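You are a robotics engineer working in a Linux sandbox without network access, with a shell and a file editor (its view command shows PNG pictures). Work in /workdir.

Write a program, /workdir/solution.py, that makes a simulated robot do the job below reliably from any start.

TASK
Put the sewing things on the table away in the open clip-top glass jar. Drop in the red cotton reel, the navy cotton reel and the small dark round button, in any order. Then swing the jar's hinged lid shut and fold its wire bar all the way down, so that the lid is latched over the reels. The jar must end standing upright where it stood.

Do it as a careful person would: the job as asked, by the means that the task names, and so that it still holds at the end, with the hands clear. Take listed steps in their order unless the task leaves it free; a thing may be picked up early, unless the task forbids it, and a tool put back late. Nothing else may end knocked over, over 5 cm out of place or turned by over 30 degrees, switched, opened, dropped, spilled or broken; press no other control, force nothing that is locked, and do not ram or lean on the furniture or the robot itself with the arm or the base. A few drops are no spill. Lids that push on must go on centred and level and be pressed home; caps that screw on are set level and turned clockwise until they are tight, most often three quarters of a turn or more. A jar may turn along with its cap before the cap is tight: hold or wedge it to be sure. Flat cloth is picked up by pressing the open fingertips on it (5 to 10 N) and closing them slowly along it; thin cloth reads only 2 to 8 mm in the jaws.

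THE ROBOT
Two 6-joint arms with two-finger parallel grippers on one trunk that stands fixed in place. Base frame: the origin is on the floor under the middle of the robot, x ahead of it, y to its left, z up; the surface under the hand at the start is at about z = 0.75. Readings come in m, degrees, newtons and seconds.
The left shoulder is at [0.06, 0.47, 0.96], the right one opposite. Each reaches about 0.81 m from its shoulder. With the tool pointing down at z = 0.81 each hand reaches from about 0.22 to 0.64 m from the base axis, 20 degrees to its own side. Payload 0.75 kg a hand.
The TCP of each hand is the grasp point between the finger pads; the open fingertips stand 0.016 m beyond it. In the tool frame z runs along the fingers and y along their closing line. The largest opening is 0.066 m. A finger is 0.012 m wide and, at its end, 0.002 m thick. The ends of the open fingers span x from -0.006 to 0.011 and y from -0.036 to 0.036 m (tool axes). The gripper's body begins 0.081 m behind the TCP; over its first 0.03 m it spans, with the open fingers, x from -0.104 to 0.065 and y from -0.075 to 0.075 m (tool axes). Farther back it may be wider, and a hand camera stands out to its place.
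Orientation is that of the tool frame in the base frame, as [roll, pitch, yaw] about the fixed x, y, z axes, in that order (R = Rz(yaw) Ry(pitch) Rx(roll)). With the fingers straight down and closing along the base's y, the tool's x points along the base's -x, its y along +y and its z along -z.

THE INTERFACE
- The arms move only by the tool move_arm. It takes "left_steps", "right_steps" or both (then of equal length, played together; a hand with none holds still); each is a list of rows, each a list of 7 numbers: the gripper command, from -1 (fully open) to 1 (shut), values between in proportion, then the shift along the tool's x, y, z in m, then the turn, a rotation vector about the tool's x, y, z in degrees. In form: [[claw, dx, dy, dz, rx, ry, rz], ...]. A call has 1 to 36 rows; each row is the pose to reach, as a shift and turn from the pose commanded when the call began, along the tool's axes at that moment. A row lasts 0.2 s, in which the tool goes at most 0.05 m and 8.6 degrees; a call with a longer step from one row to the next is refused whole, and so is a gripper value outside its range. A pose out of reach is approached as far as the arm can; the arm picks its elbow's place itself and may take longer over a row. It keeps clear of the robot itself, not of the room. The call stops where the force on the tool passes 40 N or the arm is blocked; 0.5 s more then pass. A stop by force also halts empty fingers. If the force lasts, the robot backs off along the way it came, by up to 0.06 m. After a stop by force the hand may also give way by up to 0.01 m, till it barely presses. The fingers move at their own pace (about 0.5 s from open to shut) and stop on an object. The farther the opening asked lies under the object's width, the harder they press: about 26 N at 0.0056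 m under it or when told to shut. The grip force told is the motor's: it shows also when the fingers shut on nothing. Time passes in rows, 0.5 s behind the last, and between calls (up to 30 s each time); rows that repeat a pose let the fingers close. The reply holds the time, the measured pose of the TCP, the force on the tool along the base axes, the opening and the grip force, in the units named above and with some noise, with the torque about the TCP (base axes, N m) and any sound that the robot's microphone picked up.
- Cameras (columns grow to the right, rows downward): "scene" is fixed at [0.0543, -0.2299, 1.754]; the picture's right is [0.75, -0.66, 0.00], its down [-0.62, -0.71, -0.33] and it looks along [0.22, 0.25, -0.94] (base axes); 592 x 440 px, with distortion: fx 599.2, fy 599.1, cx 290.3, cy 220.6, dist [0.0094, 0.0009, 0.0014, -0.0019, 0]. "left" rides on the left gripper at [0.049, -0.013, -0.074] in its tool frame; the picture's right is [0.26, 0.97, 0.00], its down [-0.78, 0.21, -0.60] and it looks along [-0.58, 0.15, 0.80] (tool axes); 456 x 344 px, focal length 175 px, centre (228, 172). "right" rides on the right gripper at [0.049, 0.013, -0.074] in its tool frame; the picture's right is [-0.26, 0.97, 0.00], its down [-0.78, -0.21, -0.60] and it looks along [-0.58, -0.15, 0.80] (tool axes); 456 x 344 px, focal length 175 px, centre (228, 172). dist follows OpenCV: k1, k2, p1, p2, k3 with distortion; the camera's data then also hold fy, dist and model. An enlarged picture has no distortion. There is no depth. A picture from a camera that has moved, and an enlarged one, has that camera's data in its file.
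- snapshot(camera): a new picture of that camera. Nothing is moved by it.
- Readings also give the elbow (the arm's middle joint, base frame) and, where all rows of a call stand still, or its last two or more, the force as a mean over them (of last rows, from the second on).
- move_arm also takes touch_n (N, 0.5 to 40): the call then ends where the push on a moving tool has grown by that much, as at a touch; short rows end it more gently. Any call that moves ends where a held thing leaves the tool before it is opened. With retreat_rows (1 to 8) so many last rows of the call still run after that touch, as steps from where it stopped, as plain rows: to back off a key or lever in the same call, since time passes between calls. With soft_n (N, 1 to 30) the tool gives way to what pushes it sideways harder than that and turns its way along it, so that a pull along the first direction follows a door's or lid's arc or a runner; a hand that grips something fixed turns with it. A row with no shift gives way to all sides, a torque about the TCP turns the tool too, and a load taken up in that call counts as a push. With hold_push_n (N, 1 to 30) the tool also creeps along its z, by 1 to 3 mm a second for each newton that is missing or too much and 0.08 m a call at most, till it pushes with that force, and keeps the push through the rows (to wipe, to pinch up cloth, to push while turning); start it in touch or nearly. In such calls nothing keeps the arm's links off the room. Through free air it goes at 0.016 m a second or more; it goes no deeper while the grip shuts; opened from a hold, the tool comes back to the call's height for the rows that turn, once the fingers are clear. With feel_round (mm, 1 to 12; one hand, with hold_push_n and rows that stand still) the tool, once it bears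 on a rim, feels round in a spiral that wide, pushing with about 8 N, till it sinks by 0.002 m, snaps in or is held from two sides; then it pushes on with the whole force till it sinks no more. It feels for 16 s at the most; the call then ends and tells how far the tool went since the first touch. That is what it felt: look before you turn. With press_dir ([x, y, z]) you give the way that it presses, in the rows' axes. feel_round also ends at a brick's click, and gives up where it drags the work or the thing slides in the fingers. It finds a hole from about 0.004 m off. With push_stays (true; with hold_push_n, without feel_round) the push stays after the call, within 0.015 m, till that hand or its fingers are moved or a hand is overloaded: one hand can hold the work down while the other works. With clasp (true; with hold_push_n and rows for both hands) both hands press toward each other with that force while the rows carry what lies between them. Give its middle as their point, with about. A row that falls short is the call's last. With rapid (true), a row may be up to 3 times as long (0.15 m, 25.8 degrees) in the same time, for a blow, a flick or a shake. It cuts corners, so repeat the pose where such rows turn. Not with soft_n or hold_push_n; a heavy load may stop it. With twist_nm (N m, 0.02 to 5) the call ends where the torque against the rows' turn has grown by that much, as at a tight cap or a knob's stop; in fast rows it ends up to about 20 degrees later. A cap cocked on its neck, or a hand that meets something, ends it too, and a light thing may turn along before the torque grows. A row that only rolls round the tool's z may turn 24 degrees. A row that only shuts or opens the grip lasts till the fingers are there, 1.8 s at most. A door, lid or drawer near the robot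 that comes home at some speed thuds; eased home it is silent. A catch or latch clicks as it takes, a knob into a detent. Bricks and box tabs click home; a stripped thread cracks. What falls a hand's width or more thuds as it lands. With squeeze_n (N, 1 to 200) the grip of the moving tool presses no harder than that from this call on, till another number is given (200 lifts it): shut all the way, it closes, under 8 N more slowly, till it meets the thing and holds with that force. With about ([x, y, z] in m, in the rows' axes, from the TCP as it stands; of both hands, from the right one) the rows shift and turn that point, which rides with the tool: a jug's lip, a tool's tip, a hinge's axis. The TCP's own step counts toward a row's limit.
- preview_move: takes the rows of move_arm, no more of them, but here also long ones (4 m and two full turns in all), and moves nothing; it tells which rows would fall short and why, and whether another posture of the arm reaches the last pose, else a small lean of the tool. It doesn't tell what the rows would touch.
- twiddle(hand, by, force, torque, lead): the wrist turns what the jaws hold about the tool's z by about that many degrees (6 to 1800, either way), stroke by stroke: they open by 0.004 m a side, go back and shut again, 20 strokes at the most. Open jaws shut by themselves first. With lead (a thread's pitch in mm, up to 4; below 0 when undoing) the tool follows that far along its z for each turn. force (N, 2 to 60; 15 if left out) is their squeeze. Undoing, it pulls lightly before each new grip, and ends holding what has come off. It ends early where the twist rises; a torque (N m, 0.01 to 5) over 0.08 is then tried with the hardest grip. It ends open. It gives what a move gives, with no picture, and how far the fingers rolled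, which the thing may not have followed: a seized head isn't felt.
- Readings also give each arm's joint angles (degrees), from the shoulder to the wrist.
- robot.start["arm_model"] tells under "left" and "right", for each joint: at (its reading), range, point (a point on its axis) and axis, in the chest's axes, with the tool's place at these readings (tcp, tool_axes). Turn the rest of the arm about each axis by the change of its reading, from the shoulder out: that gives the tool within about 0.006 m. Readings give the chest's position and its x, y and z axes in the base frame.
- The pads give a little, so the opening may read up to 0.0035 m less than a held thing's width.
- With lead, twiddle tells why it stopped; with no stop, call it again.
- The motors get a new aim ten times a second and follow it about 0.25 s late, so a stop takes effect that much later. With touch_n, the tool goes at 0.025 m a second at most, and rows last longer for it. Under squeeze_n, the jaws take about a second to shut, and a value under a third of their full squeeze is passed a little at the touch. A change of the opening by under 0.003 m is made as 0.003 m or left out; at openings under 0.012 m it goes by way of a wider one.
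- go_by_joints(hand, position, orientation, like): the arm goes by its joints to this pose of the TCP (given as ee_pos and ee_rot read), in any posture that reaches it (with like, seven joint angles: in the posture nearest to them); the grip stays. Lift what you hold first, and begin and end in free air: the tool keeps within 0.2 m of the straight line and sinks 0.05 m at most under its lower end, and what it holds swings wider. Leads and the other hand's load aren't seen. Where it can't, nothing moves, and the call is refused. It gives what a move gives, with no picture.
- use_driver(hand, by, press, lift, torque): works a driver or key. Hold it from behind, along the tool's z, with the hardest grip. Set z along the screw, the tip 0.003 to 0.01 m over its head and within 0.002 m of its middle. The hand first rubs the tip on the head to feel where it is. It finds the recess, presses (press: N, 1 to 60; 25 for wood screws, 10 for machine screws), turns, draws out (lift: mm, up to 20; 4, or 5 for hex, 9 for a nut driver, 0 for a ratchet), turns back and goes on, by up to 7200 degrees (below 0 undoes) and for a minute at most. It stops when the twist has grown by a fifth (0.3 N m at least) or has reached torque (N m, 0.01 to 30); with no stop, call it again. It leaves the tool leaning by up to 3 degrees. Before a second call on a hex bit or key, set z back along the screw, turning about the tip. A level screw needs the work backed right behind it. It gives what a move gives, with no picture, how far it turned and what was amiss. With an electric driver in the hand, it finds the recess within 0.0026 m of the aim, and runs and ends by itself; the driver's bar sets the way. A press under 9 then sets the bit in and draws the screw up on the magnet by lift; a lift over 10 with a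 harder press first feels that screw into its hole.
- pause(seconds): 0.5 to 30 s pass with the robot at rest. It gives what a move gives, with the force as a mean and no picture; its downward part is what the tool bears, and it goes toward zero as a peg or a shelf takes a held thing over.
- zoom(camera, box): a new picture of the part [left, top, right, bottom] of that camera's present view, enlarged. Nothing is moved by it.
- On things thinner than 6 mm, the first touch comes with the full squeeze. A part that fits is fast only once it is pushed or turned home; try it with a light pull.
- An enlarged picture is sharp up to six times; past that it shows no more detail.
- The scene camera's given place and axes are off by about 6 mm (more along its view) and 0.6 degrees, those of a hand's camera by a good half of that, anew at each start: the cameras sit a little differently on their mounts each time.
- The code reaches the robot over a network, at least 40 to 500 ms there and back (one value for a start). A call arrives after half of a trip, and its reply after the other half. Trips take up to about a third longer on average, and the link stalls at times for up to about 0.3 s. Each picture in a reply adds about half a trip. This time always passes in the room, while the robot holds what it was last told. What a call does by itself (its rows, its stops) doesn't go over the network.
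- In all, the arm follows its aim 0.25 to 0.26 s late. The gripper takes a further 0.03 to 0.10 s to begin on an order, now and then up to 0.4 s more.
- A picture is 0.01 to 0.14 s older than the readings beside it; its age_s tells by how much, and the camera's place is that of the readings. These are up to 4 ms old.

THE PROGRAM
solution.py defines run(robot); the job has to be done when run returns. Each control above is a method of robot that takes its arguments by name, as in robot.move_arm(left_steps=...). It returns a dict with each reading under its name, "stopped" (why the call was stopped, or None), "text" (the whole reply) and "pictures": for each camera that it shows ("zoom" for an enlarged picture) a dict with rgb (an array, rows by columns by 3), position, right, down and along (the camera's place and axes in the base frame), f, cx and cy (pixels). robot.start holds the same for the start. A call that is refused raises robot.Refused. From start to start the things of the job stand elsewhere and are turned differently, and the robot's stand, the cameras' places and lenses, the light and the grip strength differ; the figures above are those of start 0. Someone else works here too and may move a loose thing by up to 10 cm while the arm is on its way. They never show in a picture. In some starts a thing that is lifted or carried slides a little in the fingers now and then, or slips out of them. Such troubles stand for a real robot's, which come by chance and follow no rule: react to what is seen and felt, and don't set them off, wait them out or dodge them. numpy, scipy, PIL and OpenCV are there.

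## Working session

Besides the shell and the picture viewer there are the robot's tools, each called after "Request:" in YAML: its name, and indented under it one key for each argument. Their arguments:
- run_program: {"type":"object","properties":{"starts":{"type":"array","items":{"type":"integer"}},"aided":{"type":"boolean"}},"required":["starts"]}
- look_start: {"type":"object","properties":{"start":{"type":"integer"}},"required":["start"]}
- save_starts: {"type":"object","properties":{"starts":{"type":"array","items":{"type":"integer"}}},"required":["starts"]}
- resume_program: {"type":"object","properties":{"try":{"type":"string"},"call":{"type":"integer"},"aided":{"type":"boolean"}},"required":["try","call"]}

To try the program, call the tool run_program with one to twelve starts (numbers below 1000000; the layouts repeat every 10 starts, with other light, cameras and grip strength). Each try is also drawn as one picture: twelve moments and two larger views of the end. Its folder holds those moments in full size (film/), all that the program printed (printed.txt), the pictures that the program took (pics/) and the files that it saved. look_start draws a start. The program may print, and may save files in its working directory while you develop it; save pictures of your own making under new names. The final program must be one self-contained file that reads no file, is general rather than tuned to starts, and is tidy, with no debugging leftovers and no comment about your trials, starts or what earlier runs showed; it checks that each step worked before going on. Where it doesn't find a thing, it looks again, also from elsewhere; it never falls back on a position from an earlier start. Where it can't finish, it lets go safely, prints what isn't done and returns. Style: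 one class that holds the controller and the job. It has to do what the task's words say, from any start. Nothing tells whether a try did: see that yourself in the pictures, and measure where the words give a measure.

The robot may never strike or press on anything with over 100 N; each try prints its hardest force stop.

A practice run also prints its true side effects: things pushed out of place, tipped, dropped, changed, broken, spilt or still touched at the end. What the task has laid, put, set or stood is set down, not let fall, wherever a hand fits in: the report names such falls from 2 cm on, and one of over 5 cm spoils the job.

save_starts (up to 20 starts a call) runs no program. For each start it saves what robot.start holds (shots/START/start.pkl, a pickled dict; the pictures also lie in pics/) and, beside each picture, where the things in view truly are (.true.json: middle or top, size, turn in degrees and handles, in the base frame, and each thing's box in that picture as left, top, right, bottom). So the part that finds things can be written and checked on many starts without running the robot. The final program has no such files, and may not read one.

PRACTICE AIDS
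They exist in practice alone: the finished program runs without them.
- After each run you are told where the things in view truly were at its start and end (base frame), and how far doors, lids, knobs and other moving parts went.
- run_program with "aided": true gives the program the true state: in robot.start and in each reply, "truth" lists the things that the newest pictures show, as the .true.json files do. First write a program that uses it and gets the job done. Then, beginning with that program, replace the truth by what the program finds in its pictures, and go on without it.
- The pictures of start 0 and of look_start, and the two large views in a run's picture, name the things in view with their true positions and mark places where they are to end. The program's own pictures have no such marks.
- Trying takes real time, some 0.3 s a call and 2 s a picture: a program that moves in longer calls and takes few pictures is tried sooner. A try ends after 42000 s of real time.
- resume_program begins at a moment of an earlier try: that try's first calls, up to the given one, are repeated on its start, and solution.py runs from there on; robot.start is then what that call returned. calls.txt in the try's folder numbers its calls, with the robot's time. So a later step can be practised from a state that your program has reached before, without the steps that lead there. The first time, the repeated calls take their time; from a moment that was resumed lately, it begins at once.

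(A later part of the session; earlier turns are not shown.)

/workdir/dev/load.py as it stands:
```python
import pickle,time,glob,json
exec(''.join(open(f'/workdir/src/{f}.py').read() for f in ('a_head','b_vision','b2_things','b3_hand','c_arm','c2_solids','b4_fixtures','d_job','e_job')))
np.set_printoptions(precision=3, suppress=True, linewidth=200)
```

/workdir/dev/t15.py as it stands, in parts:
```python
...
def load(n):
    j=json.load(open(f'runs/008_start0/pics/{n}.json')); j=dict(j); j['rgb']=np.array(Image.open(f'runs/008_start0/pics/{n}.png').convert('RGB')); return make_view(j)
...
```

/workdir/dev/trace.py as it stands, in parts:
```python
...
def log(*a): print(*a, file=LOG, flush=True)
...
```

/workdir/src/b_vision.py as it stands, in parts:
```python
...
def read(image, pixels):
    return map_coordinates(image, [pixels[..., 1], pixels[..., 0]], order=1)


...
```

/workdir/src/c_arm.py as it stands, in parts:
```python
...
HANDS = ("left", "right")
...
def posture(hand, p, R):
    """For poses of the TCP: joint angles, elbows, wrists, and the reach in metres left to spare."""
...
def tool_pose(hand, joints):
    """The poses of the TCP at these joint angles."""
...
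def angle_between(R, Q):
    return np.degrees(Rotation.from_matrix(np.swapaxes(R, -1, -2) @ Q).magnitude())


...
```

```bash
cd /workdir; ls runs; ls runs/010_start9; ls runs/010_start9/film; cat runs/010_start9/printed.txt; head -c 9000 runs/010_start9/log.txt
```

```text
002_start0
003_start2
004_start2
005_start2
006_start2
007_start0
007_start1
007_start2
007_start3
007_start4
007_start5
007_start6
007_start7
007_start8
007_start9
008_start0
009_start0
010_start0
010_start1
010_start2
010_start9
calls.txt
film
film.png
log.txt
pics
printed.txt
solution.py
views.pkl
00_0s.png
01_23s.png
02_45s.png
03_71s.png
04_88s.png
05_109s.png
06_128s.png
07_152s.png
08_184s.png
09_229s.png
10_270s.png
11_302s.png
the button isn't where it was seen
===== survey #0
#1 t3 mv l1 [0.3  0.45 1.1 ] err [ 2.4  0.1 -3.7] 0.7 F [11.5, -2.3, 4.7] gap 0.066 lid 115.0 bar 110.0 jar [0.407,-0.004,0.82]|-171.0 0 red[0.328,0.115,0.767]/0 nav[0.503,-0.084,0.767]/0 coa[0.459,-0.153,0.752]/0 
#2 t5 mv r1 [ 0.3  -0.45  1.1 ] err [ 2.9  0.2 -2.2] 0.9 F [13.0, 1.4, 9.6] gap 0.066  
   find_jar (array([  0.4157,  -0.0094,   0.0166, 189.1019]), np.float64(0.9571750301583685))
   fit_jar [  0.4159  -0.0087   0.0122 188.9708] d [ 0.2  0.6 -4.4 -0.1] support 0.61
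   mount [-1.6 -1.1  1.3] 0.62
#12 LOOK left  change [11.9 -4.5  1.2] 3.1 shift [11.9 -4.5  1.2] twist [ 2.  -2.2  0.9] [3.9, -21.5, 0.0, 104.8, 0.8, 97.0, -41.1]
   mount [-4.1  0.5  6.8] 0.7
#13 LOOK right  change [6.7 2.6 3.6] 6.3 shift [6.7 2.6 3.6] twist [-5.7 -2.7 -0.3] [4.4, -20.9, 0.0, 104.0, 0.4, 97.6, -40.3]
THINGS [('reel', array([0.3379, 0.1111]), 0.74), ('reel', array([ 0.5113, -0.0877]), 0.7), ('button', array([ 0.4678, -0.1568]), 0.61)]
===== pick #13 right
#13 grip right 0.066 -> 0.066 0.0  
TRAVEL right [ 0.4699 -0.155   0.856 ] [lean 0 to 0 yaw 40]
#14 t17 mv r16 [ 0.4699 -0.155   0.856 ] err [-2.1 -3.4  4.4] 0.8 F [-16.3, -14.0, 0.6] gap 0.066  
   mount [-4.5  0.2  8.3] 0.63
#15 LOOK right  change [ -1.  -14.1   0.1] 5.2 shift [  5.7 -11.6   3.7] twist [-6.7  1.8  2.2] [40.1, 38.6, 0.0, 71.3, -6.7, 73.0, 2.2]
   spot button (array([ 0.4672, -0.1572,  0.7525]), array([-0.6, -0.4,  0. ]), 0.48)
#16 t19 mv r1 [ 0.4673 -0.1692  0.8516] err [3.2 3.9 3.2] 0.8 F [0.1, -1.0, 4.8] gap 0.066  
#17 t20 mv r1 [ 0.4678 -0.1657  0.8427] err [ 1.7 -0.3  1.8] 0.5 F [4.1, 2.1, 5.6] gap 0.066  
#18 t21 mv r1 [ 0.4683 -0.1623  0.8338] err [-0.8  0.1  0.1] 0.1 F [5.2, 4.1, 5.6] gap 0.066  
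#19 t22 mv r1 [ 0.4689 -0.1589  0.8249] err [-0.7 -0.5 -1.5] 0.6 F [-1.5, -0.7, 4.3] gap 0.066  
#20 t23 mv r1 [ 0.4694 -0.1554  0.816 ] err [1.5 0.6 1.7] 0.4 F [5.7, 4.7, 6.6] gap 0.066  
#21 t24 mv r1 [ 0.4694 -0.1554  0.816 ] err [-1.1  0.1 -2.8] 0.1 F [5.5, 6.0, 3.9] gap 0.066  
#22 t24 mv r1 [ 0.4694 -0.1554  0.816 ] err [-1.3  0.1 -3.2] 0.1 F [-7.2, -4.8, 0.8] gap 0.066  
#23 t25 mv r1 [ 0.4694 -0.1554  0.816 ] err [-2.7 -1.6 -1.9] 0.7 F [-14.4, -13.0, 0.4] gap 0.066  
#24 t26 mv r1 [ 0.4694 -0.1554  0.816 ] err [-0.5 -1.3 -1.1] 0.5 F [-6.5, -5.0, 1.7] gap 0.066  
   mount [-4.5  0.2  8.5] 0.62
#25 LOOK right  change [ 1.  -0.8 -0.8] 1.3 shift [  6.7 -12.3   3. ] twist [-6.1  1.8  3.3] [41.4, 41.8, 0.0, 74.9, -7.4, 62.2, 2.7]
   spot button (array([ 0.4669, -0.1575,  0.7525]), array([-0.3, -0.3,  0. ]), 0.46)
#26 grip right 0.052 -> 0.052 0.2  
#27 t29 mv r1 [ 0.47   -0.1567  0.805 ] err [3.  1.4 7.3] 0.8 F [-0.9, -0.2, 4.6] gap 0.052  
#28 t30 mv r1 [ 0.4696 -0.1562  0.7955] err [1.  0.9 1.1] 0.5 F [4.6, 5.1, 5.7] gap 0.052 lid 115.0 bar 110.0 jar [0.407,-0.004,0.82]|-171.0 0 red[0.328,0.115,0.767]/0 nav[0.503,-0.084,0.767]/0 coa[0.512,-0.143,0.752]/0 
#29 t31 mv r1 [ 0.4691 -0.1557  0.786 ] err [-0.5 -1.6 -1. ] 0.5 F [-1.0, -0.8, 4.3] gap 0.052  
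#30 LOOK right  change [ 0.1 -0.3  0.3] 0.4 shift [  6.8 -12.6   3.3] twist [-6.   1.7  3.6] [41.3, 44.6, 0.0, 75.7, -7.2, 58.6, 1.7]
   spot button None
!!!!! pick the button isn't where it was seen
TRAVEL right [ 0.3  -0.45  1.1 ] [lean 0 to 0 yaw 45]
#31 t36 mv r18 [ 0.3  -0.45  1.1 ] err [ 4.4  0.7 -6.2] 0.2 F [12.6, 3.4, 5.8] gap 0.052  
   fit_jar [  0.416   -0.0077  -0.0001 188.9773] d [ 0.  -0.  -0.1  0. ] support 0.60
THINGS [('reel', array([0.3379, 0.1111]), 0.75), ('reel', array([ 0.5113, -0.0877]), 0.71), ('button', array([ 0.5216, -0.1479]), 0.57)]
===== pick #36 left
#36 grip left 0.066 -> 0.066 0.1  ['3.87 times; it has an f, cx and cy of its own']
TRAVEL left [0.3406 0.1106 0.866 ] [lean 0 to 0 yaw -10]
#37 t45 mv l22 [0.3406 0.1106 0.866 ] err [0.4 4.9 2.2] 0.6 F [-9.1, 12.4, 1.1] gap 0.066  
   mount [-1.7 -1.2  2.4] 0.68
#38 LOOK left  change [-6.1 -0.4  2.3] 3.4 shift [ 5.8 -4.9  3.6] twist [ 2.2  1.  -0.5] [52.6, 26.2, 0.0, 90.9, -0.4, 66.3, 43.5]
   spot reel (array([0.3378, 0.1117, 0.767 ]), array([-0.1,  0.6,  0. ]), 0.41)
#39 t47 mv l1 [0.336  0.1144 0.8616] err [ 1.9 -3.3  2.4] 0.5 F [-2.3, 3.4, 4.4] gap 0.066  
#40 t48 mv l1 [0.3372 0.1136 0.8527] err [ 1.3 -2.2  1.5] 0.5 F [2.3, -4.1, 4.6] gap 0.066  
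#41 t49 mv l1 [0.3383 0.1128 0.8438] err [0.5 0.6 0.2] 0.2 F [2.7, -2.9, 5.1] gap 0.066  
#42 t50 mv l1 [0.3394 0.112  0.8349] err [-0.2 -0.4 -0.5] 0.4 F [2.6, -1.3, 6.1] gap 0.066  
#43 t50 mv l1 [0.3405 0.1112 0.826 ] err [-0.3 -0.2  0.1] 0.2 F [2.1, -2.3, 5.5] gap 0.066  
   mount [-1.7 -1.2  2.4] 0.66
#44 LOOK left  change [ 0.3  0.2 -0.5] 0.4 shift [ 6.2 -4.7  3.1] twist [ 2.1  1.  -0.8] [53.2, 30.1, 0.0, 93.8, -2.5, 57.1, 44.0]
   spot reel (array([0.3374, 0.1114, 0.767 ]), array([-0.3, -0.3,  0. ]), 0.36)
#44 grip left 0.066 -> 0.066 0.0  
#45 t52 mv l1 [0.3404 0.1112 0.8157] err [0.4 0.3 0.6] 0.2 F [2.4, -3.3, 5.1] gap 0.066  
#46 t53 mv l1 [0.3403 0.1111 0.8059] err [ 0.3  0.3 -0.1] 0.1 F [3.0, -2.5, 5.6] gap 0.066  
#47 t54 mv l1 [0.3402 0.111  0.796 ] err [-0.2 -0.4 -0.7] 0.1 F [2.5, -2.2, 5.4] gap 0.066  
   mount [-1.7 -1.2  2.5] 0.65
#48 LOOK left  change [0.2 0.2 0.3] 0.3 shift [ 6.4 -4.5  3.4] twist [ 1.9  0.8 -1. ] [53.3, 33.4, 0.0, 94.8, -2.8, 52.6, 44.1]
   spot reel (array([0.3374, 0.1113, 0.767 ]), array([-0. , -0.1,  0. ]), 0.32)
#48 grip left 0.066 -> 0.066 0.0  
#49 t56 mv l1 [0.3402 0.1108 0.7858] err [-0.5 -0.3  0.8] 0.2 F [2.4, -3.2, 4.7] gap 0.066  
#50 t57 mv l1 [0.3402 0.1108 0.776 ] err [ 0.  -1.3  0.4] 0.4 F [1.5, -4.8, 5.5] gap 0.066  
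#51 grip left 0.0 -> 0.0226 27.2  
#52 t59 mv l1 [0.3401 0.1098 0.7799] err [-0.4  0.7 -4.4] 0.4 F [-0.3, -0.2, 1.3] gap 0.0226 lid 115.0 bar 110.0 jar [0.407,-0.004,0.82]|-171.0 0 red[0.327,0.115,0.767]/0 nav[0.503,-0.084,0.767]/0 coa[0.512,-0.143,0.752]/0 
#53 t60 mv l1 [0.3401 0.1098 0.7839] err [-1.6  2.6 -8.3] 0.8 F [9.3, -13.5, -2.9] gap 0.0226 lid 115.0 bar 110.0 jar [0.407,-0.004,0.82]|-171.0 0 red[0.326,0.117,0.767]/1 nav[0.503,-0.084,0.767]/0 coa[0.512,-0.143,0.752]/0 
#54 t60 mv l1 [0.3401 0.1098 0.7879] err [-2.6  3.6 -6.1] 1.2 F [6.8, -9.8, -7.5] gap 0.0226 lid 115.0 bar 110.0 jar [0.407,-0.004,0.82]|-171.0 0 red[0.325,0.118,0.773]/1 nav[0.503,-0.084,0.767]/0 coa[0.512,-0.143,0.752]/0 
#55 t62 mv l1 [0.3385 0.1125 0.8098] err [-1.4  2.3 -3. ] 0.6 F [-1.5, 1.9, -8.8] gap 0.0226 lid 115.0 bar 110.0 jar [0.407,-0.004,0.82]|-171.0 0 red[0.324,0.119,0.799]/1 nav[0.503,-0.084,0.767]/0 coa[0.512,-0.143,0.752]/0 
#56 t63 mv l1 [0.3396 0.1115 0.8379] err [0.1 0.3 0.7] 0.4 F [-0.5, -0.1, -9.0] gap 0.0226 lid 115.0 bar 110.0 jar [0.407,-0.004,0.82]|-171.0 0 red[0.327,0.116,0.83]/0 nav[0.503,-0.084,0.767]/0 coa[0.512,-0.143,0.752]/0 
#57 t64 mv l1 [0.3406 0.1106 0.866 ] err [-0.   0.5 -1.3] 0.1 F [-1.3, 1.2, -9.9] gap 0.0226 lid 115.0 bar 110.0 jar [0.407,-0.004,0.82]|-171.0 0 red[0.327,0.116,0.856]/0 nav[0.503,-0.084,0.767]/0 coa[0.512,-0.143,0.752]/0 
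===== drop #57 left
TRAVEL left [0.4087 0.0056 0.9732] [lean 20 to -53 yaw 104]
#58 t66 mv l2 [0.3406 0.1112 0.9147] err [ 0.6 -0.4  0.2] 0.1 F [-0.8, 0.1, -8.6] gap 0.0226 lid 115.0 bar 110.0 jar [0.407,-0.004,0.82]|-171.0 0 red[0.328,0.115,0.907]/0 nav[0.503,-0.084,0.767]/0 coa[0.512,-0.143,0.752]/0 
#60 t73 mv l29 [0.4087 0.0056 0.9732] err [ 0.9 -0.3  0.1] 0.2 F [-9.7, 11.7, -0.9] gap 0.0226 lid 115.0 bar 110.0 jar [0.407,-0.004,0.82]|-171.0 0 red[0.404,0.004,0.968]/20 nav[0.503,-0.084,0.767]/0 coa[0.512,-0.143,0.752]/0 
#61 LOOK left  change [ 1.9 -1.5  2.3] 3.4 shift [ 8.3 -6.   5.7] twist [-1.3  1.6 -0.4] [52.7, 32.4, 0.0, 61.8, 1.8, 67.1, 155.9]
   fit_jar [  0.4169  -0.0079  -0.0008 189.069 ] d [ 0.9 -0.2 -0.7  0.1] support 0.27
#62 t75 mv l1 [0.4121 0.0026 0.9632] err [ 1.9 -1.6  5.3] 0.7 F [3.1, -3.5, 7.0] gap 0.0226 lid 115.0 bar 110.0 jar [0.407,-0.004,0.82]|-171.0 0 red[0.407,0.001,0.961]/21 nav[0.503,-0.084,0.767]/0 coa[0.512,-0.143,0.752]/0 
#63 t76 mv l1 [0.4126 0.0013 0.9508] err [-0.1  0.  -0.4] 0.1 F [2.7, -3.3, 6.0] gap 0.0226 lid 115.0 bar 110.0 jar [0.407,-0.004,0.82]|-171.0 0 red[0.406,0.001,0.943]/20 nav[0.503,-0.084,0.767]/0 coa[0.512,-0.143,0.752]/0 
#64 t77 mv l1 [0.4132 0.0001 0.9384] err [ 0.4 -0.5  1. ] 0.3 F [3.3, -2.9, 6.2] gap 0.0226 lid 115.0 bar 110.0 jar [0.407,-0.004,0.82]|-171.0 0 red[0.407,0.0,0.931]/20 nav[0.503,-0.084,0.767]/0 coa[0.512,-0.143,0.752]/0 
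#65 t78 mv l1 [ 0.4137 -0.0011  0.9259] err [ 1.   0.4 -0.3] 0.3 F [1.5, -0.5, 5.2] gap 0.0226 lid 115.0 bar 110.0 jar [0.407,-0.004,0.82]|-171.0 0 red[0.408,0.0,0.918]/20 nav[0.503,-0.084,0.767]/0 coa[0.512,-0.143,0.752]/0 
#66 LOOK left  change [ 0.7  0.1 -0.1] 0.4 shift [ 9.1 -5.9  5.6] twist [-1.3  1.4 -0.7] [54.0, 34.9, 0.0, 67.3, -2.3, 58.5, 159.9]
   fit_jar [  0.4167  -0.0079   0.0012 188.5089] d [ 0.7 -0.2  1.2 -0.5] support 0.26
#67 t80 mv l1 [ 0.4158 -0.0018  0.9177] err [-0.9 -0.2  0.5] 0.3 F [2.8, -3.2, 7.2] gap 0.0226 lid 115.0 bar 110.0 jar [0.407,-0.004,0.82]|-171.0 0 red[0.408,-0.002,0.91]/20 nav[0.503,-0.084,0.767]/0 coa[0.512,-0.143,0.752]/0 
#68 t80 mv l1 
```

View /workdir/start0/pics/000_scene.png

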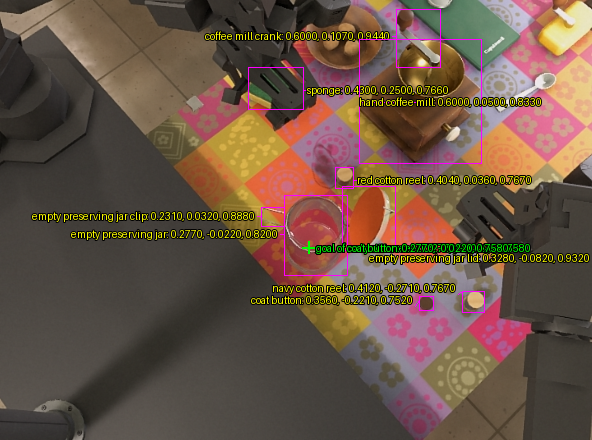

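```bash
cd /workdir; for s in 9 1 2; do echo S$s; sed -n '/===== fold_bar/,$p' runs/010_start$s/log.txt | sed -e 's/red\[.*//' -e 's/gap [0-9.]*//' | cut -c1-170 | grep -v mount | sed -n '2p;11,32p'; done
```

```text
S9
#227 grip right 0.066 -> 0.0658 0.1  
#234 LOOK right  change [ 0.5 -1.3 -0.4] 0.4 shift [ 12.5 -24.4  -6.2] twist [-7.3  1.1  1.5] [77.3, 41.4, 0.0, 65.8, -47.1, 79.8, -12.8]
#235 t284 mv r1 [ 0.3265 -0.0133  0.9126] err [ 1.8 -0.5 -0.3] 0.4 F [-5.6, -23.2, 0.4]   
#236 t285 mv r1 [ 0.3265 -0.0133  0.9126] err [ 0.9  0.8 -0.2] 0.4 F [-2.9, -12.7, 1.1]   
#237 t286 mv r1 [ 0.3269 -0.0129  0.905 ] err [-0.1  3.   5.5] 0.8 F [0.2, 1.6, 5.2]   
#238 t286 mv r1 [ 0.3265 -0.0133  0.8976] err [0.9 0.7 0.8] 0.2 F [0.8, 3.9, 6.9]  lid -0.0 bar 91.0 jar [0.407,-0.004,0.82]|-171.0 0 
#239 t287 mv r1 [ 0.3245 -0.0136  0.8926] err [ 1.2 -1.   0.1] 0.3 F [2.1, 5.4, 6.3]  lid -0.0 bar 84.9 jar [0.407,-0.004,0.82]|-171.0 0 
#240 t288 mv r1 [ 0.3233 -0.0138  0.8872] err [ 0.9 -0.7  0.5] 0.4 F [2.1, 5.8, 5.5]  lid -0.0 bar 76.2 jar [0.407,-0.004,0.82]|-171.0 0 
#241 t289 mv r1 [ 0.3231 -0.0139  0.8818] err [ 0.6 -0.   0.2] 0.3 F [2.4, 5.9, 6.2]  lid -0.0 bar 66.0 jar [0.407,-0.004,0.82]|-171.0 0 
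#242 t290 mv r1 [ 0.3238 -0.0137  0.8764] err [-0.5  0.7  1.2] 0.6 F [2.2, 5.0, 6.6]  lid -0.0 bar 57.9 jar [0.406,-0.005,0.82]|-172.0 1 
#243 t290 mv r1 [ 0.3254 -0.0135  0.8712] err [-2.4 -0.8 -3.2] 0.6 F [-1.1, -1.6, 4.5]  lid -0.0 bar 6.8 jar [0.406,-0.005,0.82]|-172.0 0 
#244 t291 mv r1 [ 0.3279 -0.0131  0.8664] err [-2.9 -1.6 -4.3] 0.7 F [-5.1, -22.3, 2.0]   
#245 t292 mv r1 [ 0.3312 -0.0126  0.8621] err [ 0.3 -1.   0.4] 0.3 F [-7.2, -21.8, 3.3]   
#246 t293 mv r1 [ 0.3352 -0.012   0.8584] err [-0.   0.5  0.2] 0.2 F [-5.3, -19.5, 3.2]   
#247 t294 mv r1 [ 0.3398 -0.0113  0.8555] err [-0.1 -0.3 -0.2] 0.1 F [-6.1, -21.5, 3.4]   
#248 t294 mv r1 [ 0.3447 -0.0105  0.8534] err [ 0.   0.8 -0.5] 0.2 F [-6.1, -21.6, 3.0]  lid -0.0 bar 0.2 jar [0.406,-0.005,0.82]|-172.0 0 
#249 t295 mv r1 [ 0.3301 -0.0124  0.8526] err [ 3.1  1.7 -6.9] 0.4 F [3.5, 14.3, -0.8]   
#250 t296 mv r1 [ 0.3154 -0.0151  0.8522] err [ -0.   -1.9 -11. ] 1.2 F [5.0, 24.1, -7.2]   
TRAVEL right [ 0.3  -0.45  1.1 ] [lean 0 to 0 yaw 45]
#251 t297 mv r2 [ 0.3154 -0.0169  0.8913] err [-1.6 -3.  -4.6] 0.6 F [0.2, -4.5, -8.3]   
#252 t302 mv r18 [ 0.3  -0.45  1.1 ] err [ 2.7 -5.3  1.8] 2.7 F [11.0, 3.7, 6.7]   
   fit_jar [  0.4141  -0.0085  -0.0033 188.1017] d [-1.4 -1.1  4.8 -0.7] support 0.48
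END 253 calls 
S1
#214 grip right 0.066 -> 0.0656 0.0  
#221 t261 mv r1 [ 0.4221 -0.0653  0.9165] err [-0.6  0.1 -1. ] 0.4 F [1.3, -0.4, 5.5]   
#222 LOOK right  change [1.3 1.8 0.8] 0.3 shift [2.6 7.6 5.7] twist [-1.3 -3.7 -2.3] [34.5, 42.7, 0.0, 61.8, 39.2, 83.1, -7.6]
#223 t263 mv r1 [ 0.4221 -0.0653  0.9165] err [-0.1  1.2 -2.1] 0.3 F [-1.2, -0.4, 1.9]   
#224 t264 mv r1 [ 0.4221 -0.0653  0.9165] err [-0.9  0.6 -1.9] 0.4 F [-4.5, -2.9, 0.3]   
#225 t265 mv r1 [ 0.4221 -0.0653  0.9165] err [-2.1 -0.3 -4.5] 0.6 F [11.2, 8.0, 2.2]   
#226 t265 mv r1 [ 0.4221 -0.0653  0.9165] err [-1.4 -0.7 -4.4] 0.6 F [-6.2, -3.1, -3.8]   
#227 t266 mv r1 [ 0.4214 -0.0656  0.9068] err [ 0.3 -0.1  5.3] 0.4 F [-7.2, -5.9, 0.0]   
#228 t267 mv r1 [ 0.4221 -0.0653  0.9015] err [2.5 1.3 8.2] 1.3 F [4.4, 2.9, 5.0]   
#229 t268 mv r1 [ 0.424  -0.0654  0.9031] err [0.8 0.9 1.8] 0.7 F [3.3, 2.4, 4.5]  lid -0.0 bar 102.3 jar [0.362,0.001,0.82]|-54.0 0 
#230 t269 mv r1 [ 0.4233 -0.0669  0.8964] err [-0.2  1.  -1.1] 0.3 F [0.9, 1.8, 2.9]  lid -0.0 bar 84.3 jar [0.362,0.001,0.82]|-54.0 0 
#231 t270 mv r1 [ 0.424  -0.0679  0.8911] err [-1.1 -0.  -0.1] 0.2 F [2.4, 2.8, 4.9]  lid -0.0 bar 80.7 jar [0.362,0.001,0.82]|-54.0 0 
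#232 t270 mv r1 [ 0.4241 -0.0681  0.8857] err [-1.1  0.1  0.4] 0.4 F [2.4, 1.3, 5.6]  lid -0.0 bar 71.9 jar [0.362,0.0,0.82]|-54.0 0 
#233 t271 mv r1 [ 0.4237 -0.0675  0.8803] err [ 0.3 -0.2 -0.2] 0.4 F [1.3, 2.6, 5.6]  lid -0.0 bar 61.7 jar [0.363,0.0,0.821]|-53.0 1 
#234 t272 mv r1 [ 0.4227 -0.0661  0.8751] err [ 1.1 -0.8  0.4] 0.2 F [2.3, 2.7, 5.9]  lid -0.0 bar 54.0 jar [0.363,-0.001,0.821]|-53.0 2 
#235 t273 mv r1 [ 0.4213 -0.0641  0.8703] err [ 1.4 -1.3 -1.4] 0.5 F [4.6, 1.8, 5.7]  lid -0.0 bar 6.5 jar [0.362,0.0,0.82]|-53.0 0 
#236 t274 mv r1 [ 0.4193 -0.0614  0.8659] err [ 0.6 -0.4 -1. ] 0.3 F [1.9, 0.2, 4.3]  lid -0.0 bar 6.5 jar [0.362,0.0,0.82]|-53.0 0 
#237 t274 mv r1 [ 0.417  -0.0581  0.8623] err [0.3 0.5 0.6] 0.4 F [4.6, 2.5, 4.2]   
#238 t275 mv r1 [ 0.4143 -0.0544  0.8594] err [-2.2  0.1 -0.6] 0.3 F [-5.5, -4.7, 2.9]   
#239 t276 mv r1 [ 0.4113 -0.0503  0.8573] err [-1.  -2.1 -2.3] 0.6 F [-15.0, -11.4, 3.8]   
#240 t277 mv r1 [ 0.41   -0.0484  0.8561] err [-0.1 -1.  -1.2] 0.2 F [-14.1, -11.7, 2.3]  lid -0.0 bar 0.2 jar [0.362,0.0,0.82]|-53.0 0 
#241 t278 mv r1 [ 0.4161 -0.0578  0.8553] err [-0.7  3.8  0.2] 0.4 F [-12.6, -9.5, 1.1]   
#242 t279 mv r1 [ 0.4224 -0.0661  0.8557] err [ 1.7  0.9 -0.1] 0.5 F [-0.9, 0.3, 0.9]   
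S2
#165 grip left 0.066 -> 0.0659 0.1  ['2.83 times; it has an f, cx and cy of its own']
#174 t228 mv l1 [0.4671 0.0258 0.9113] err [-0.6 -0.2  1.4] 0.4 F [3.8, -1.0, 5.3]   
#175 LOOK left  change [-1.   0.5 -0.9] 0.2 shift [-14.2   4.7  -6.1] twist [ 2.1 -0.7  3.5] [37.6, 37.9, 0.0, 70.4, 41.7, 48.5, 159.5]
#176 t230 mv l1 [0.4671 0.0258 0.9113] err [-1.4  0.8 -4.6] 0.3 F [-14.7, 12.4, 0.1]   
#177 t231 mv l1 [0.4671 0.0258 0.9113] err [-0.2  0.1 -0.4] 0.5 F [-16.5, 12.4, -1.0]  lid -0.0 bar 109.7 jar [0.41,-0.04,0.82]|36.0 0 
#178 t232 mv l1 [0.4669 0.0259 0.9036] err [ 0.3 -2.1  4. ] 0.3 F [-5.5, 4.5, 4.1]   
#179 t233 mv l1 [0.4671 0.0258 0.8963] err [ 0.2 -2.6  2.7] 0.6 F [2.7, -2.7, 5.7]  lid -0.0 bar 100.0 jar [0.41,-0.04,0.82]|36.0 0 
#180 t233 mv l1 [0.468  0.0251 0.8951] err [-1.4 -0.6  0.4] 0.4 F [3.1, -3.3, 5.7]  lid -0.0 bar 94.2 jar [0.41,-0.04,0.82]|36.0 0 
#181 t234 mv l1 [0.4687 0.027  0.8912] err [-0.5 -0.7 -1.3] 0.2 F [-0.7, -0.5, 5.9]  lid -0.0 bar 85.0 jar [0.41,-0.04,0.82]|36.0 0 
#182 t235 mv l1 [0.4697 0.0277 0.8859] err [-1.  -1.4  0.6] 0.3 F [1.8, -3.5, 5.5]  lid -0.0 bar 79.1 jar [0.411,-0.04,0.82]|36.0 1 
#183 t236 mv l1 [0.4699 0.0279 0.8805] err [0.4 0.7 0.6] 0.1 F [-0.7, -0.6, 5.2]  lid -0.0 bar 71.6 jar [0.412,-0.038,0.822]|36.0 2 
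#184 t236 mv l1 [0.4693 0.0274 0.8751] err [1.3 1.  1.2] 0.3 F [-0.8, -2.0, 6.7]  lid -0.0 bar 63.8 jar [0.412,-0.037,0.822]|36.0 3 
#185 t237 mv l1 [0.4679 0.0265 0.8699] err [2.5 1.2 1.6] 0.4 F [3.5, -3.0, 6.1]  lid -0.0 bar 55.7 jar [0.413,-0.037,0.823]|36.0 3 
#186 t238 mv l1 [0.4682 0.0263 0.8683] err [-0.   0.5 -2.8] 0.2 F [4.0, -2.2, 5.2]  lid -0.0 bar 6.9 jar [0.41,-0.039,0.82]|36.0 0 
#187 t239 mv l1 [0.4659 0.025  0.8651] err [ 1.   1.9 -1.5] 0.1 F [5.1, -2.8, 4.6]   
#188 t240 mv l1 [0.4632 0.023  0.8607] err [-0.1  0.5  0.5] 0.1 F [-2.1, 2.3, 3.8]   
#189 t240 mv l1 [0.4599 0.0207 0.8571] err [-0.1 -0.4  1.2] 0.1 F [4.0, -2.3, 6.0]   
#190 t241 mv l1 [0.4562 0.018  0.8542] err [-0.8 -0.1 -0.1] 0.1 F [3.6, -1.8, 6.1]   
#191 t242 mv l1 [0.4521 0.015  0.8521] err [-0.1  0.9 -1.2] 0.1 F [3.8, -2.1, 5.9]  lid -0.0 bar 0.2 jar [0.41,-0.039,0.82]|36.0 0 
#192 t243 mv l1 [0.4641 0.0242 0.8509] err [-5.4 -2.4 -3.3] 0.5 F [-12.0, 9.0, 2.4]   
#193 t244 mv l1 [0.4762 0.0324 0.8509] err [1.7 0.5 0.8] 0.4 F [-17.0, 10.8, 2.1]   
TRAVEL left [0.3  0.45 1.1 ] [lean 0 to 0 yaw -45]
#195 t255 mv l47 [0.3  0.45 1.1 ] err [-1.   1.8  5.2] 1.3 F [10.1, -2.4, 6.3]   
```

```bash
cd /workdir; cat dev/layouts.py; cat dev/rand.py; cat dev/t18.py; python3 - <<'E'
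import json
for s in range(10):
    t=json.load(open(glob_f)) if (glob_f:=__import__('glob').glob(f'shots/{s}/pics/*scene.true.json')[0]) else None
    L=t if isinstance(t,list) else t.get('things',t)
    print(s,' '.join(f"{x['name'][:4]}{x.get('centre',x.get('top'))[:2]}" + (f"/{x['yaw']-90}" if x['name']=='empty preserving jar' else '') for x in L if not x['name'].endswith(('lid','clip','crank'))))
E
```

```text
def layouts():
    out=[]
    for s in range(10):
        d=pickle.load(open(f'/workdir/runs/007_start{s}/data.pkl','rb'))
        T=d['truth']; T=T if isinstance(T,dict) else {t['name']:t for t in T}
        if 'coat button' not in T or 1:
            for f in glob.glob(f'/workdir/shots/{s}/pics/*.true.json')+glob.glob(f'/workdir/shots/{s+10}/pics/*.true.json'):
                j=json.load(open(f))
                for t in (j if isinstance(j,list) else j.get('things',[])): T.setdefault(t['name'],t)
        out.append((T,d))
    return out
def random_job(rng):
    st=START
    j=Job(SimpleNamespace(start=st))
    while True:
        m=np.array([rng.choice([.6,.6,.6,.65,.7]),rng.choice([.05,.1,.15]),0])
        c=m[:2]+[rng.uniform(-.33,-.18),rng.uniform(-.115,.05)]
        if .27<c[0]<.425 and -.05<c[1]<.18: break
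    j.jar=np.array([*c,0,rng.uniform(-180,180)]); x,y,_=m; knob=m+[0,.075,0]
    j.fixtures=[box([-0.076, -0.076, TABLE], [0.076, 0.076, TABLE + 0.098], m), cylinder([x, y, TABLE], [x, y, TABLE + 0.155], 0.056),
        cylinder([x, y, TABLE + 0.175], knob + (TABLE + 0.175) * Z, 0.016), cylinder(knob + (TABLE + 0.17) * Z, knob + (TABLE + 0.218) * Z, 0.018),
        cylinder([x,y+.2,TABLE],[x,y+.2,TABLE+.039],.077), box([-.036,-.05,0],[.036,.05,.034],m+[-.17,.2,TABLE],turn(Z,20))]
    xs,ys=(np.arange(lo,hi,.001) for lo,hi in zip(*AREA))
    j.cloth=SimpleNamespace(p=np.array([.3,0,1.75]),R=np.c_[Y,X,-Z],f=1000.,c=(np.array([0,.3])-AREA[0][::-1])/.001)
    j.pattern=((xs[:,None]>max(.19,x-.43))&(ys>y-.42)&(ys<y+.3)).astype(np.float32)
    j.mill=m
    return j
START=pickle.load(open('/workdir/shots/0/start.pkl','rb'))
def random_thing(j,rng,kind,lo=.08,hi=.2):
    while True:
        p=j.jar[:3]+np.sqrt(rng.uniform(lo*lo,hi*hi))*circle(1,rng.uniform(0,360))[0]+(TABLE+KINDS[kind][1]/2)*Z
        if p[0]>max(.205,j.mill[0]-.41) and distance(j.fixtures,p)>.03: return make_thing(kind,p,1)
exec(open('/workdir/dev/load.py').read()); exec(open('/workdir/dev/rand.py').read())
rng=np.random.default_rng(0)
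def feasible(j,th,R,p,gap,need):
    best=-1
    solids=j.solids()
    for h in HANDS:
        ok=j.reaches(h,p,R)&j.reaches(h,p-.04*R[...,2],R)
        P,Q=p[ok],R[ok]
        if not len(P): continue
        r=np.minimum(distance(solids+[TABLE_TOP],placed(BODY_POINTS,P,Q)).min(-1),1)
        k=r>need; P,Q=P[k],Q[k]
        if not len(P): continue
        r=np.min([j.room(h,P-b*Q[...,2],Q,solids,gap)-.1*b for b in (0,.02,.04)],0)
        best=max(best,r.max())
    return best>need
res=[]
for n in range(150):
    j=random_job(rng); kind=('reel','button')[n%2]; th=random_thing(j,rng,kind,.075,.16)
    a=any(j.plan_grasp(h,th)[0] is not None for h in HANDS)
    b=c=d=e=a
    if not a:
        yaw,lean=lattice(np.arange(0,360,6),np.arange(-54,55,6)).T; R=pointing(yaw,lean,yaw); p=grasp_place(th,R)
        b=c=d=e=feasible(j,th,R,p,.044,.003)
        if not b:
            c=d=e=any(feasible(j,th,R,p+dy*R[...,1]+(dz if kind=='reel' else 0)*Z,.04+2*abs(dy),.003) for dy,dz in ((0,.011),(.012,.011),(-.012,.011)))
            if not c:
                yaw,lean,roll=lattice(np.arange(0,360,8),np.arange(-56,57,8),[-30,-20,-10,10,20,30]).T; R=pointing(yaw,lean,yaw)@turn(X,roll); p=grasp_place(th,R)
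                d=e=feasible(j,th,R,p+(.008 if kind=='reel' else 0)*Z,.046,.003)
                if not d:
                    yaw,lean,to=lattice(np.arange(0,360,15),np.arange(0,71,10),np.arange(0,360,15)).T; R=pointing(yaw,lean,to); p=th.place-R@TIP
                    e=feasible(j,th,R,p,0,.003)
        print(n,kind,'r',round(np.linalg.norm(th.place[:2]-j.jar[:2]),3),th.place[:2],'jar',j.jar,'mill',j.mill[:2],int(b),int(c),int(d),int(e),flush=True)
    res.append((a,b,c,d,e))
print(np.mean(res,0))
0 red [0.404, 0.036] empt[0.277, -0.022]/-229.0 navy[0.412, -0.271] coat[0.356, -0.221] spon[0.43, 0.25] hand[0.6, 0.05]
1 red [0.451, 0.134] empt[0.362, 0.001]/-54.0 navy[0.441, -0.121] coat[0.256, -0.166] spon[0.48, 0.3]
2 red [0.375, 0.072] empt[0.41, -0.04]/36.0 navy[0.233, -0.171] coat[0.41, -0.166] spon[0.43, 0.25] hand[0.6, 0.05] coff[0.6, 0.025]
3 red [0.488, 0.147] empt[0.41, -0.008]/-14.0 navy[0.586, -0.204] coat[0.272, -0.028] spon[0.53, 0.3]
4 red [0.213, 0.151] empt[0.374, -0.011]/-36.0 navy[0.409, -0.224] coat[0.242, 0.067] spon[0.43, 0.3] hand[0.6, 0.1] coff[0.6, 0.075]
5 red [0.295, 0.155] empt[0.416, 0.146]/-83.0 navy[0.295, -0.146] coat[0.279, 0.046] spon[0.43, 0.3] waln[0.578, 0.312] waln[0.6, 0.275] hand[0.6, 0.1] waln[0.6, 0.3] coff[0.6, 0.075]
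6 red [0.308, 0.298] empt[0.315, 0.174]/54.0 navy[0.314, -0.084] coat[0.308, 0.051] spon[0.43, 0.35] waln[0.578, 0.362] waln[0.6, 0.325] waln[0.6, 0.35] waln[0.622, 0.363]
7 red [0.31, 0.339] empt[0.415, 0.153]/-244.0 navy[0.355, -0.216] coat[0.275, 0.137] spon[0.43, 0.35]
8 red [0.351, 0.202] empt[0.322, 0.044]/-120.0 navy[0.379, -0.145] coat[0.443, -0.07] spon[0.43, 0.3] hand[0.6, 0.1] coff[0.6, 0.075]
9 red [0.328, 0.115] empt[0.407, -0.004]/-171.0 navy[0.503, -0.084] coat[0.459, -0.153] spon[0.48, 0.3]
```

```bash
cd /workdir
cat > dev/t23.py <<'E'
exec(open('/workdir/dev/load.py').read())
import re,sys
res={k:[] for k in ('shift','joint','kal')}
for run in sys.argv[1:]:
    d=pickle.load(open(run+'/views.pkl','rb'))
    L=[l for l in open(run+'/log.txt') if 'LOOK' in l]
    for hand in HANDS:
        prev=None; x=np.zeros(9); P=np.diag([1,1,1,3,3,3,.007,.007,.004])**2
        for l,v in zip(L,d['views']):
            if v[1]!=hand or 'FAILED' in l: continue
            num=lambda k: np.array(re.search(k+r' \[([^\]]*)\]',l).group(1).split(),float)
            sh,tw=num('shift')/1000,Rotation.from_rotvec(num('twist'),degrees=True).as_matrix()
            p,R=v[3]; pr,Rr=p-sh,R@tw.T; q=posture(hand,pr,Rr)[0]; off=posture(hand,p,R)[0]-q
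            def f(x):
                a,A=tool_pose(hand,q+x[:6]); return np.r_[a+x[6:]-p,Rotation.from_matrix(R.T@A).as_rotvec()]
            if prev is not None and abs(prev[0]-q).max()>12:
                e1=np.linalg.norm(prev[1]-sh); a,A=tool_pose(hand,q+prev[3]); e2=np.linalg.norm(a-p)
                r=f(x)
                res['shift'].append((e1*1e3,angle_between(prev[2],tw))); res['joint'].append((e2*1e3,angle_between(A,R))); res['kal'].append((np.linalg.norm(r[:3])*1e3,np.degrees(np.linalg.norm(r[3:]))))
                print(run[-6:],hand,q.round(0),off.round(1),np.round([res[k][-1] for k in res],1).ravel())
                P=P+np.diag([.1,.2,.2,.5,.5,.5,.001,.001,.001])**2
            J=np.array([(f(x+e*1e-4)-f(x))/1e-4 for e in np.eye(9)]).T
            K=P@J.T@np.linalg.inv(J@P@J.T+np.diag([.0005]*3+[.004]*3)**2); x=x-K@f(x); P=P-K@J@P+np.diag([.03,.03,.03,.1,.1,.1,.0003,.0003,.0003])**2
            prev=q,sh,tw,off
for k in res: print(k,np.mean(res[k],0),np.max(res[k],0))
E
python3 dev/t23.py runs/010_start{0,1,2,9}
```

```text
start0 left [ -47.   46.   57.   -8.   77. -106.] [ 0.6  2.7 -5.6 -1.6  2.9  1.5] [ 5.3  2.9 13.7  0.9 10.3  0.9]
start0 left [-43.  34.  82. -25.  63. -83.] [ 0.7  1.4 -3.2 -1.6  1.9  1.4] [2.7 0.8 4.1 0.7 2.1 0.2]
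start0 left [-69.  30.  64.   9.  76. -26.] [ 1.2  0.9 -1.9 -2.   1.4  2.8] [9.5 1.3 6.  1.2 4.3 0.5]
start0 left [-56.   1. 123. -64.  32. -62.] [ 1.   1.  -1.9 -1.4  1.2  1.9] [8.8 0.7 3.1 0.8 2.7 0.8]
start0 left [-56.   8. 125. -81.  29. -43.] [ 1.   0.7 -1.9 -0.6  1.3  1. ] [0.9 0.2 1.2 0.2 1.  0.2]
start0 right [ 40.  18. 108.   2.  55. -14.] [-0.6 -0.5  0.9 -1.1 -1.2  1.2] [3.3 1.3 5.9 0.3 3.9 0.3]
start0 right [63. 29. 64.  1. 87. 78.] [-0.  -0.2  0.4 -1.2 -1.   1.8] [5.5 1.9 5.3 0.1 3.6 0.1]
start0 right [29. 27. 91. -1. 72. -2.] [-0.4 -0.3  0.4 -1.4 -1.   1.5] [5.5 1.9 3.9 0.2 2.1 0.3]
start0 right [63. 29. 65.  1. 85. 77.] [-0.1 -0.4  0.5 -1.2 -0.9  1.7] [5.2 1.9 4.3 0.3 1.9 0.3]
start0 right [ 41.  30.  62.  16. 100.  -1.] [-0.3 -0.7  0.8 -1.4 -0.8  1.6] [4.5 2.  3.5 0.2 2.4 0.3]
start0 right [56. 36. 62. 21. 89. 11.] [-0.2 -1.2  1.7 -1.2 -1.2  1.5] [1.1 0.5 2.7 0.2 1.9 0.1]
start1 left [ -41.   40.   67.    1.   74. -101.] [ 0.5  0.8 -1.9  1.1  2.   0.8] [ 5.7  2.6 13.3  0.5  7.4  0.4]
start1 left [-54.  37.  51.  -8.  84. -39.] [ 0.4  0.  -0.5  1.2  1.6  0.5] [3.1 1.6 2.8 0.2 0.9 0.2]
start1 left [-51.   4. 100. -16.  61. -82.] [ 0.7  0.2 -1.   1.1  2.   0.7] [1.4 1.2 2.4 0.  0.7 0.3]
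start1 left [-51.  33.  67. -17.  66. -83.] [ 0.4  0.5 -1.4  1.3  2.2  0.3] [1.  0.2 2.6 0.1 1.2 0.1]
start1 right [ 53.  22. 102.   6.  66.  23.] [ 0.6 -1.1  1.3  2.  -3.6 -1.9] [12.8  3.9 12.8  0.2  6.2  0.1]
start1 right [ 58.  36.  53.  -4.  82. -15.] [ 0.2 -1.8  2.5  1.8 -4.3 -1.9] [5.6 2.6 6.6 0.8 4.8 0.4]
start1 right [ 40.  34.  78.   1.  65. -28.] [-0.  -1.4  2.1  1.9 -4.3 -2.5] [5.4 1.  2.5 0.1 2.1 0.2]
start1 right [57. 29. 67.  1. 68. -2.] [ 0.3 -1.2  1.3  1.6 -3.5 -1.9] [6.4 1.8 3.7 0.3 1.4 0.2]
start1 right [32. 42. 55. 37. 91. -5.] [-0.  -2.3  3.6  1.8 -4.5 -3.5] [7.1 1.3 5.2 0.8 1.5 0.2]
start2 left [-43.  32.  84. -16.  59. -98.] [-1.4 -1.9  3.8  3.  -2.6  0.6] [ 6.9  5.1 17.6  0.7 10.1  0.6]
start2 left [ -37.   35.   67.  -38.   51. -164.] [-1.2 -2.6  4.6  2.4 -2.4  2.1] [4.  2.5 4.  0.9 2.1 0.5]
start2 right [31. 37. 77. 14. 76. 60.] [ 0.9 -0.4  0.4  1.3  0.1 -2.7] [ 3.9  1.2 10.1  1.2  4.3  0.8]
start2 right [48. 35. 53.  6. 83. 50.] [ 0.6  0.  -0.3  1.1  0.5 -2.7] [3.5 0.3 4.1 0.4 2.4 0.3]
start2 right [  60.   10.  118.    1.   52. -118.] [ 1.   0.9 -1.7  0.5  1.4 -2.2] [4.7 1.6 5.2 0.7 6.  0.7]
start2 right [ 48.  34.  57.   7.  82. 155.] [ 1.   0.8 -1.7  0.4  1.  -2.2] [2.9 0.9 2.  0.3 2.9 0.2]
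start2 right [ 65.   9.  93. -21.  75. -52.] [ 0.6  0.9 -1.6  1.   1.6 -3. ] [4.2 1.7 3.5 1.1 3.1 0.5]
start2 right [ 58.  37.  59. -20.  75. -62.] [ 0.7  1.5 -3.   0.8  2.7 -3.2] [1.7 0.2 2.5 0.4 1.1 0.3]
start9 left [-53.  26.  91.   0.  66. -44.] [ 1.2  0.5 -1.6 -2.4  0.4  1.7] [ 6.6  3.5 11.5  0.7  5.4  0.6]
start9 left [ -53.   32.   62.   -2.   67. -156.] [ 1.   1.6 -3.6 -2.3  1.1  1.4] [3.3 3.4 5.5 0.1 4.8 0.6]
start9 left [-28.  49.  46. -57.  67. -97.] [ 0.9  2.7 -6.  -1.3  1.2 -1.8] [10.1  2.5  4.7  2.   3.1  0.4]
start9 left [-40.  30.  90. -73.  48. -75.] [ 1.2  0.7 -2.2 -1.1  0.2 -0.4] [ 3.4  1.1 14.   1.4  1.2  0.1]
start9 right [40. 39. 71. -7. 73.  2.] [-4.   0.5 -1.8  6.7  2.9 -3.6] [14.2  5.2 15.7  0.9  7.3  0.9]
start9 right [ 38.  47.  56.  -5.  74. -24.] [-3.8  1.1 -3.   6.7  3.6 -3.4] [0.9 3.2 2.2 0.5 1.8 0.3]
start9 right [48. 32. 62. 16. 65. -3.] [-4.2  0.1 -1.1  7.4  3.2 -3.6] [8.5 1.3 5.1 0.9 1.6 0.3]
start9 right [ 31.  44.  66.  26.  64. 106.] [-3.6  1.  -2.8  6.5  3.2 -2.4] [6.7 9.  6.2 0.9 2.2 0.6]
start9 right [54. 36. 55.  1. 74.  5.] [-4.1 -0.2 -0.7  7.3  2.6 -3.6] [8.3 8.7 5.1 0.5 3.6 0.6]
start9 right [ 78.  36.  69. -45.  82. -16.] [-3.8 -1.6  1.2  6.4  0.7 -2.7] [13.3  2.3  3.9  1.4  3.5  0.3]
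shift [5.475 2.25 ] [14.236  8.983]
joint [6.015 0.606] [17.646  1.988]
kal [3.394 0.386] [10.336  0.875]
```

```bash
cd /workdir; python3 - <<'E'
import pickle
d=pickle.load(open('runs/010_start9/views.pkl','rb'))
print(d['start'].keys())
for a,r in d['raw']:
    if 'click' in r['text'] or 'thud' in r['text']:
        print([k for k in r if not k.startswith(('left','right'))], [l for l in r['text'].split('\n') if not l.startswith(('left','right'))], r.get('heard'))
E
cat dev/t21.py; cat dev/t22.py; cat dev/plan_test.py
```

```text
dict_keys(['stopped', 'text', 'time_s', 'left_ee_pos', 'left_ee_rot', 'left_ft_force', 'left_torque', 'left_finger_gap', 'left_gripper_force', 'left_joint angles', 'left_elbow', 'right_ee_pos', 'right_ee_rot', 'right_ft_force', 'right_torque', 'right_finger_gap', 'right_gripper_force', 'right_joint angles', 'right_elbow', 'chest position', 'chest axes', 'truth', 'arm_model'])
['stopped', 'text', 'time_s', 'chest position', 'chest axes', 'heard'] ['time_s: 83.5', 'chest position: [-0.0004, 0.0001, 0.96]', 'chest axes: [[1.0, 0.0, 0.0], [0.0, 1.0, 0.0], [0.0, 0.0, 1.0]]', 'heard: thud'] thud
['stopped', 'text', 'time_s', 'chest position', 'chest axes', 'heard'] ['time_s: 210.9', 'chest position: [-0.0004, 0.0001, 0.96]', 'chest axes: [[1.0, 0.0, 0.0], [0.0, 1.0, 0.0], [0.0, 0.0, 1.0]]', 'heard: thud'] thud
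['stopped', 'text', 'time_s', 'chest position', 'chest axes', 'heard'] ['time_s: 256.0', 'chest position: [-0.0004, 0.0001, 0.96]', 'chest axes: [[1.0, 0.0, 0.0], [0.0, 1.0, 0.0], [0.0, 0.0, 1.0]]', 'heard: thud'] thud
['stopped', 'text', 'time_s', 'chest position', 'chest axes', 'heard'] ['time_s: 294.2', 'chest position: [-0.0004, 0.0001, 0.96]', 'chest axes: [[1.0, 0.0, 0.0], [0.0, 1.0, 0.0], [0.0, 0.0, 1.0]]', 'heard: click'] click
exec(open('/workdir/dev/load.py').read()); exec(open('/workdir/dev/layouts.py').read())
import sys
pos={k:[] for k in KINDS}; neg={k:[] for k in KINDS}; ims=[]
for run in sys.argv[1:]:
    d=pickle.load(open(f'runs/{run}/views.pkl','rb'))
    for n,h,v,pose,jar,lid,bar,T in d['views']:
        v=changed(v,seen=v.seen|True); off=np.r_[jar[:2]-T['empty preserving jar']['centre'][:2],0]
        for kind in KINDS:
            mid=np.r_[pose[0][:2],TABLE+KINDS[kind][1]]
            if (mid-v.p)@v.R[:,2]<.03: continue
            top=close_up(v,mid,.13)
            for t in find_discs(top,kind):
                near=[k for k,x in T.items() if kind in k and np.linalg.norm((x['centre']+off-t.place)[:2])<.012]
                if np.linalg.norm((t.place-jar[:3])[:2])<.055: continue
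                (pos if near else neg)[kind].append((round(t.score,2),run[-1],n))
                if (near and t.score<.45) or (not near and t.score>.3):
                    im=cv2.resize(close_up(v,t.place+t.height/2*Z,.035).rgb,(100,100)); cv2.putText(im,f"{'+' if near else '-'}{kind[0]} {t.score:.2f} {run[-1]}#{n}",(1,10),0,.35,(255,255,255),1); ims.append(im)
for k in KINDS: print(k,'pos',len(pos[k]),sorted(pos[k])[:12],'\n   neg',sorted(neg[k])[::-1][:12])
while len(ims)%12: ims.append(ims[0]*0)
cv2.imwrite('tmp/m.png',np.vstack([np.hstack(ims[i:i+12]) for i in range(0,len(ims),12)])[...,::-1])
exec(open('/workdir/dev/load.py').read()); exec(open('/workdir/dev/rand.py').read())
import sys
def describe(R):
    z=R[:,2]; return f"[lean {np.degrees(np.arccos(np.clip(-z[2],-1,1))):.0f} to {heading(z):.0f} yaw {heading(-R[:,0]):.0f}]"
rng=np.random.default_rng(int(sys.argv[1])); res=[]
for n in range(int(sys.argv[2])):
    j=random_job(rng)
    th=make_thing('reel',[0,0,TABLE+.017],1); R=pointing(0.); load=changed(th,place=R.T@(th.place-grasp_place(th,R)))
    d=min(j.plan_drop(h,load)[1] for h in HANDS)
    l=min(j.plan_lid(h)[1] for h in HANDS); j.lid=0.
    b=min(j.plan_bar(h)[1] for h in HANDS)
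    res.append((d,l,b))
    if max(d-3,l,b)>4.5: print(n,'jar',j.jar,'mill',j.mill[:2],np.array(res[-1]),flush=True)
print('infeasible',np.isinf(res).mean(0),'median',np.median(res,0))
exec(open('/workdir/dev/load.py').read()); exec(open('/workdir/dev/layouts.py').read())
import sys
def describe(R):
    if R is None: return 'NONE'
    z=R[:,2]; return f"lean {np.degrees(np.arccos(-z[2])):.0f} to {heading(z):.0f} yaw {heading(-R[:,0]):.0f}"
def make(T,d):
    st=pickle.load(open('/workdir/shots/0/start.pkl','rb'))
    j=Job(SimpleNamespace(start=st))
    j.cloth=levelled([make_view(t) for t in d['tiles']])
    colourful = np.linalg.norm(lab(j.cloth.rgb)[..., 1:] - 128, axis=2) > 22
    j.pattern = np.minimum(1.5 * cv2.blur(colourful.astype(np.float32), (41, 41)), 1)
    j.fixtures=find_green_things(j.cloth)
    for f in (find_mill,find_dish):
        so,sc=f(j.cloth)
        if sc>.18: j.fixtures+=so
    t=T['empty preserving jar']; j.jar=np.array([*t['centre'][:2],0,t['yaw']-90.])
    j.things=[make_thing(n.split()[-1],T[n]['centre'],1) for n in T if n.split()[-1] in KINDS]
    return j
if __name__=='__main__':
  for s,(T,d) in enumerate(layouts()):
    j=make(T,d); print('==',s,j.jar,len(j.fixtures))
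    for th in j.things:
        for h in HANDS:
            t0=time.time(); a,c=j.plan_grasp(h,th); t1=time.time()
            if a is None: continue
            load=changed(th,place=a[1].T@(th.place-grasp_place(th,a[1])))
            ps,c2=j.plan_drop(h,load); t2=time.time()
            r1=j.route(h,j.rest_pose(h),a); j.load[h]=load; keep=j.things; j.things=[t for t in keep if t is not th]
            r2=j.route(h,a,ps[0]) if ps else None; j.load[h]=None; j.things=keep; t3=time.time()
            print(th.kind,th.place[:2],h,f'{c:.1f}',describe(a[1]),'| drop',f'{c2:.1f}',ps and describe(ps[1][1]),ps and round((ps[1][0]+ps[1][1]@load.place)[2]-RIM,3),'| routes',r1 and [len(l) for l in r1],r2 and [len(l) for l in r2],f'{t1-t0:.1f} {t2-t1:.1f} {t3-t2:.1f}')
    j.things=[]
    for h in HANDS:
        t0=time.time(); R,c=j.plan_lid(h); print('lid',h,f'{c:.1f}',describe(R if R is None else turn(Z,-j.jar[3])@R),f'{time.time()-t0:.1f}s')
    j.lid=0
    for h in HANDS:
        t0=time.time(); R,c=j.plan_bar(h); print('bar',h,f'{c:.1f}',describe(R if R is None else turn(Z,-j.jar[3])@R),f'{time.time()-t0:.1f}s')
```

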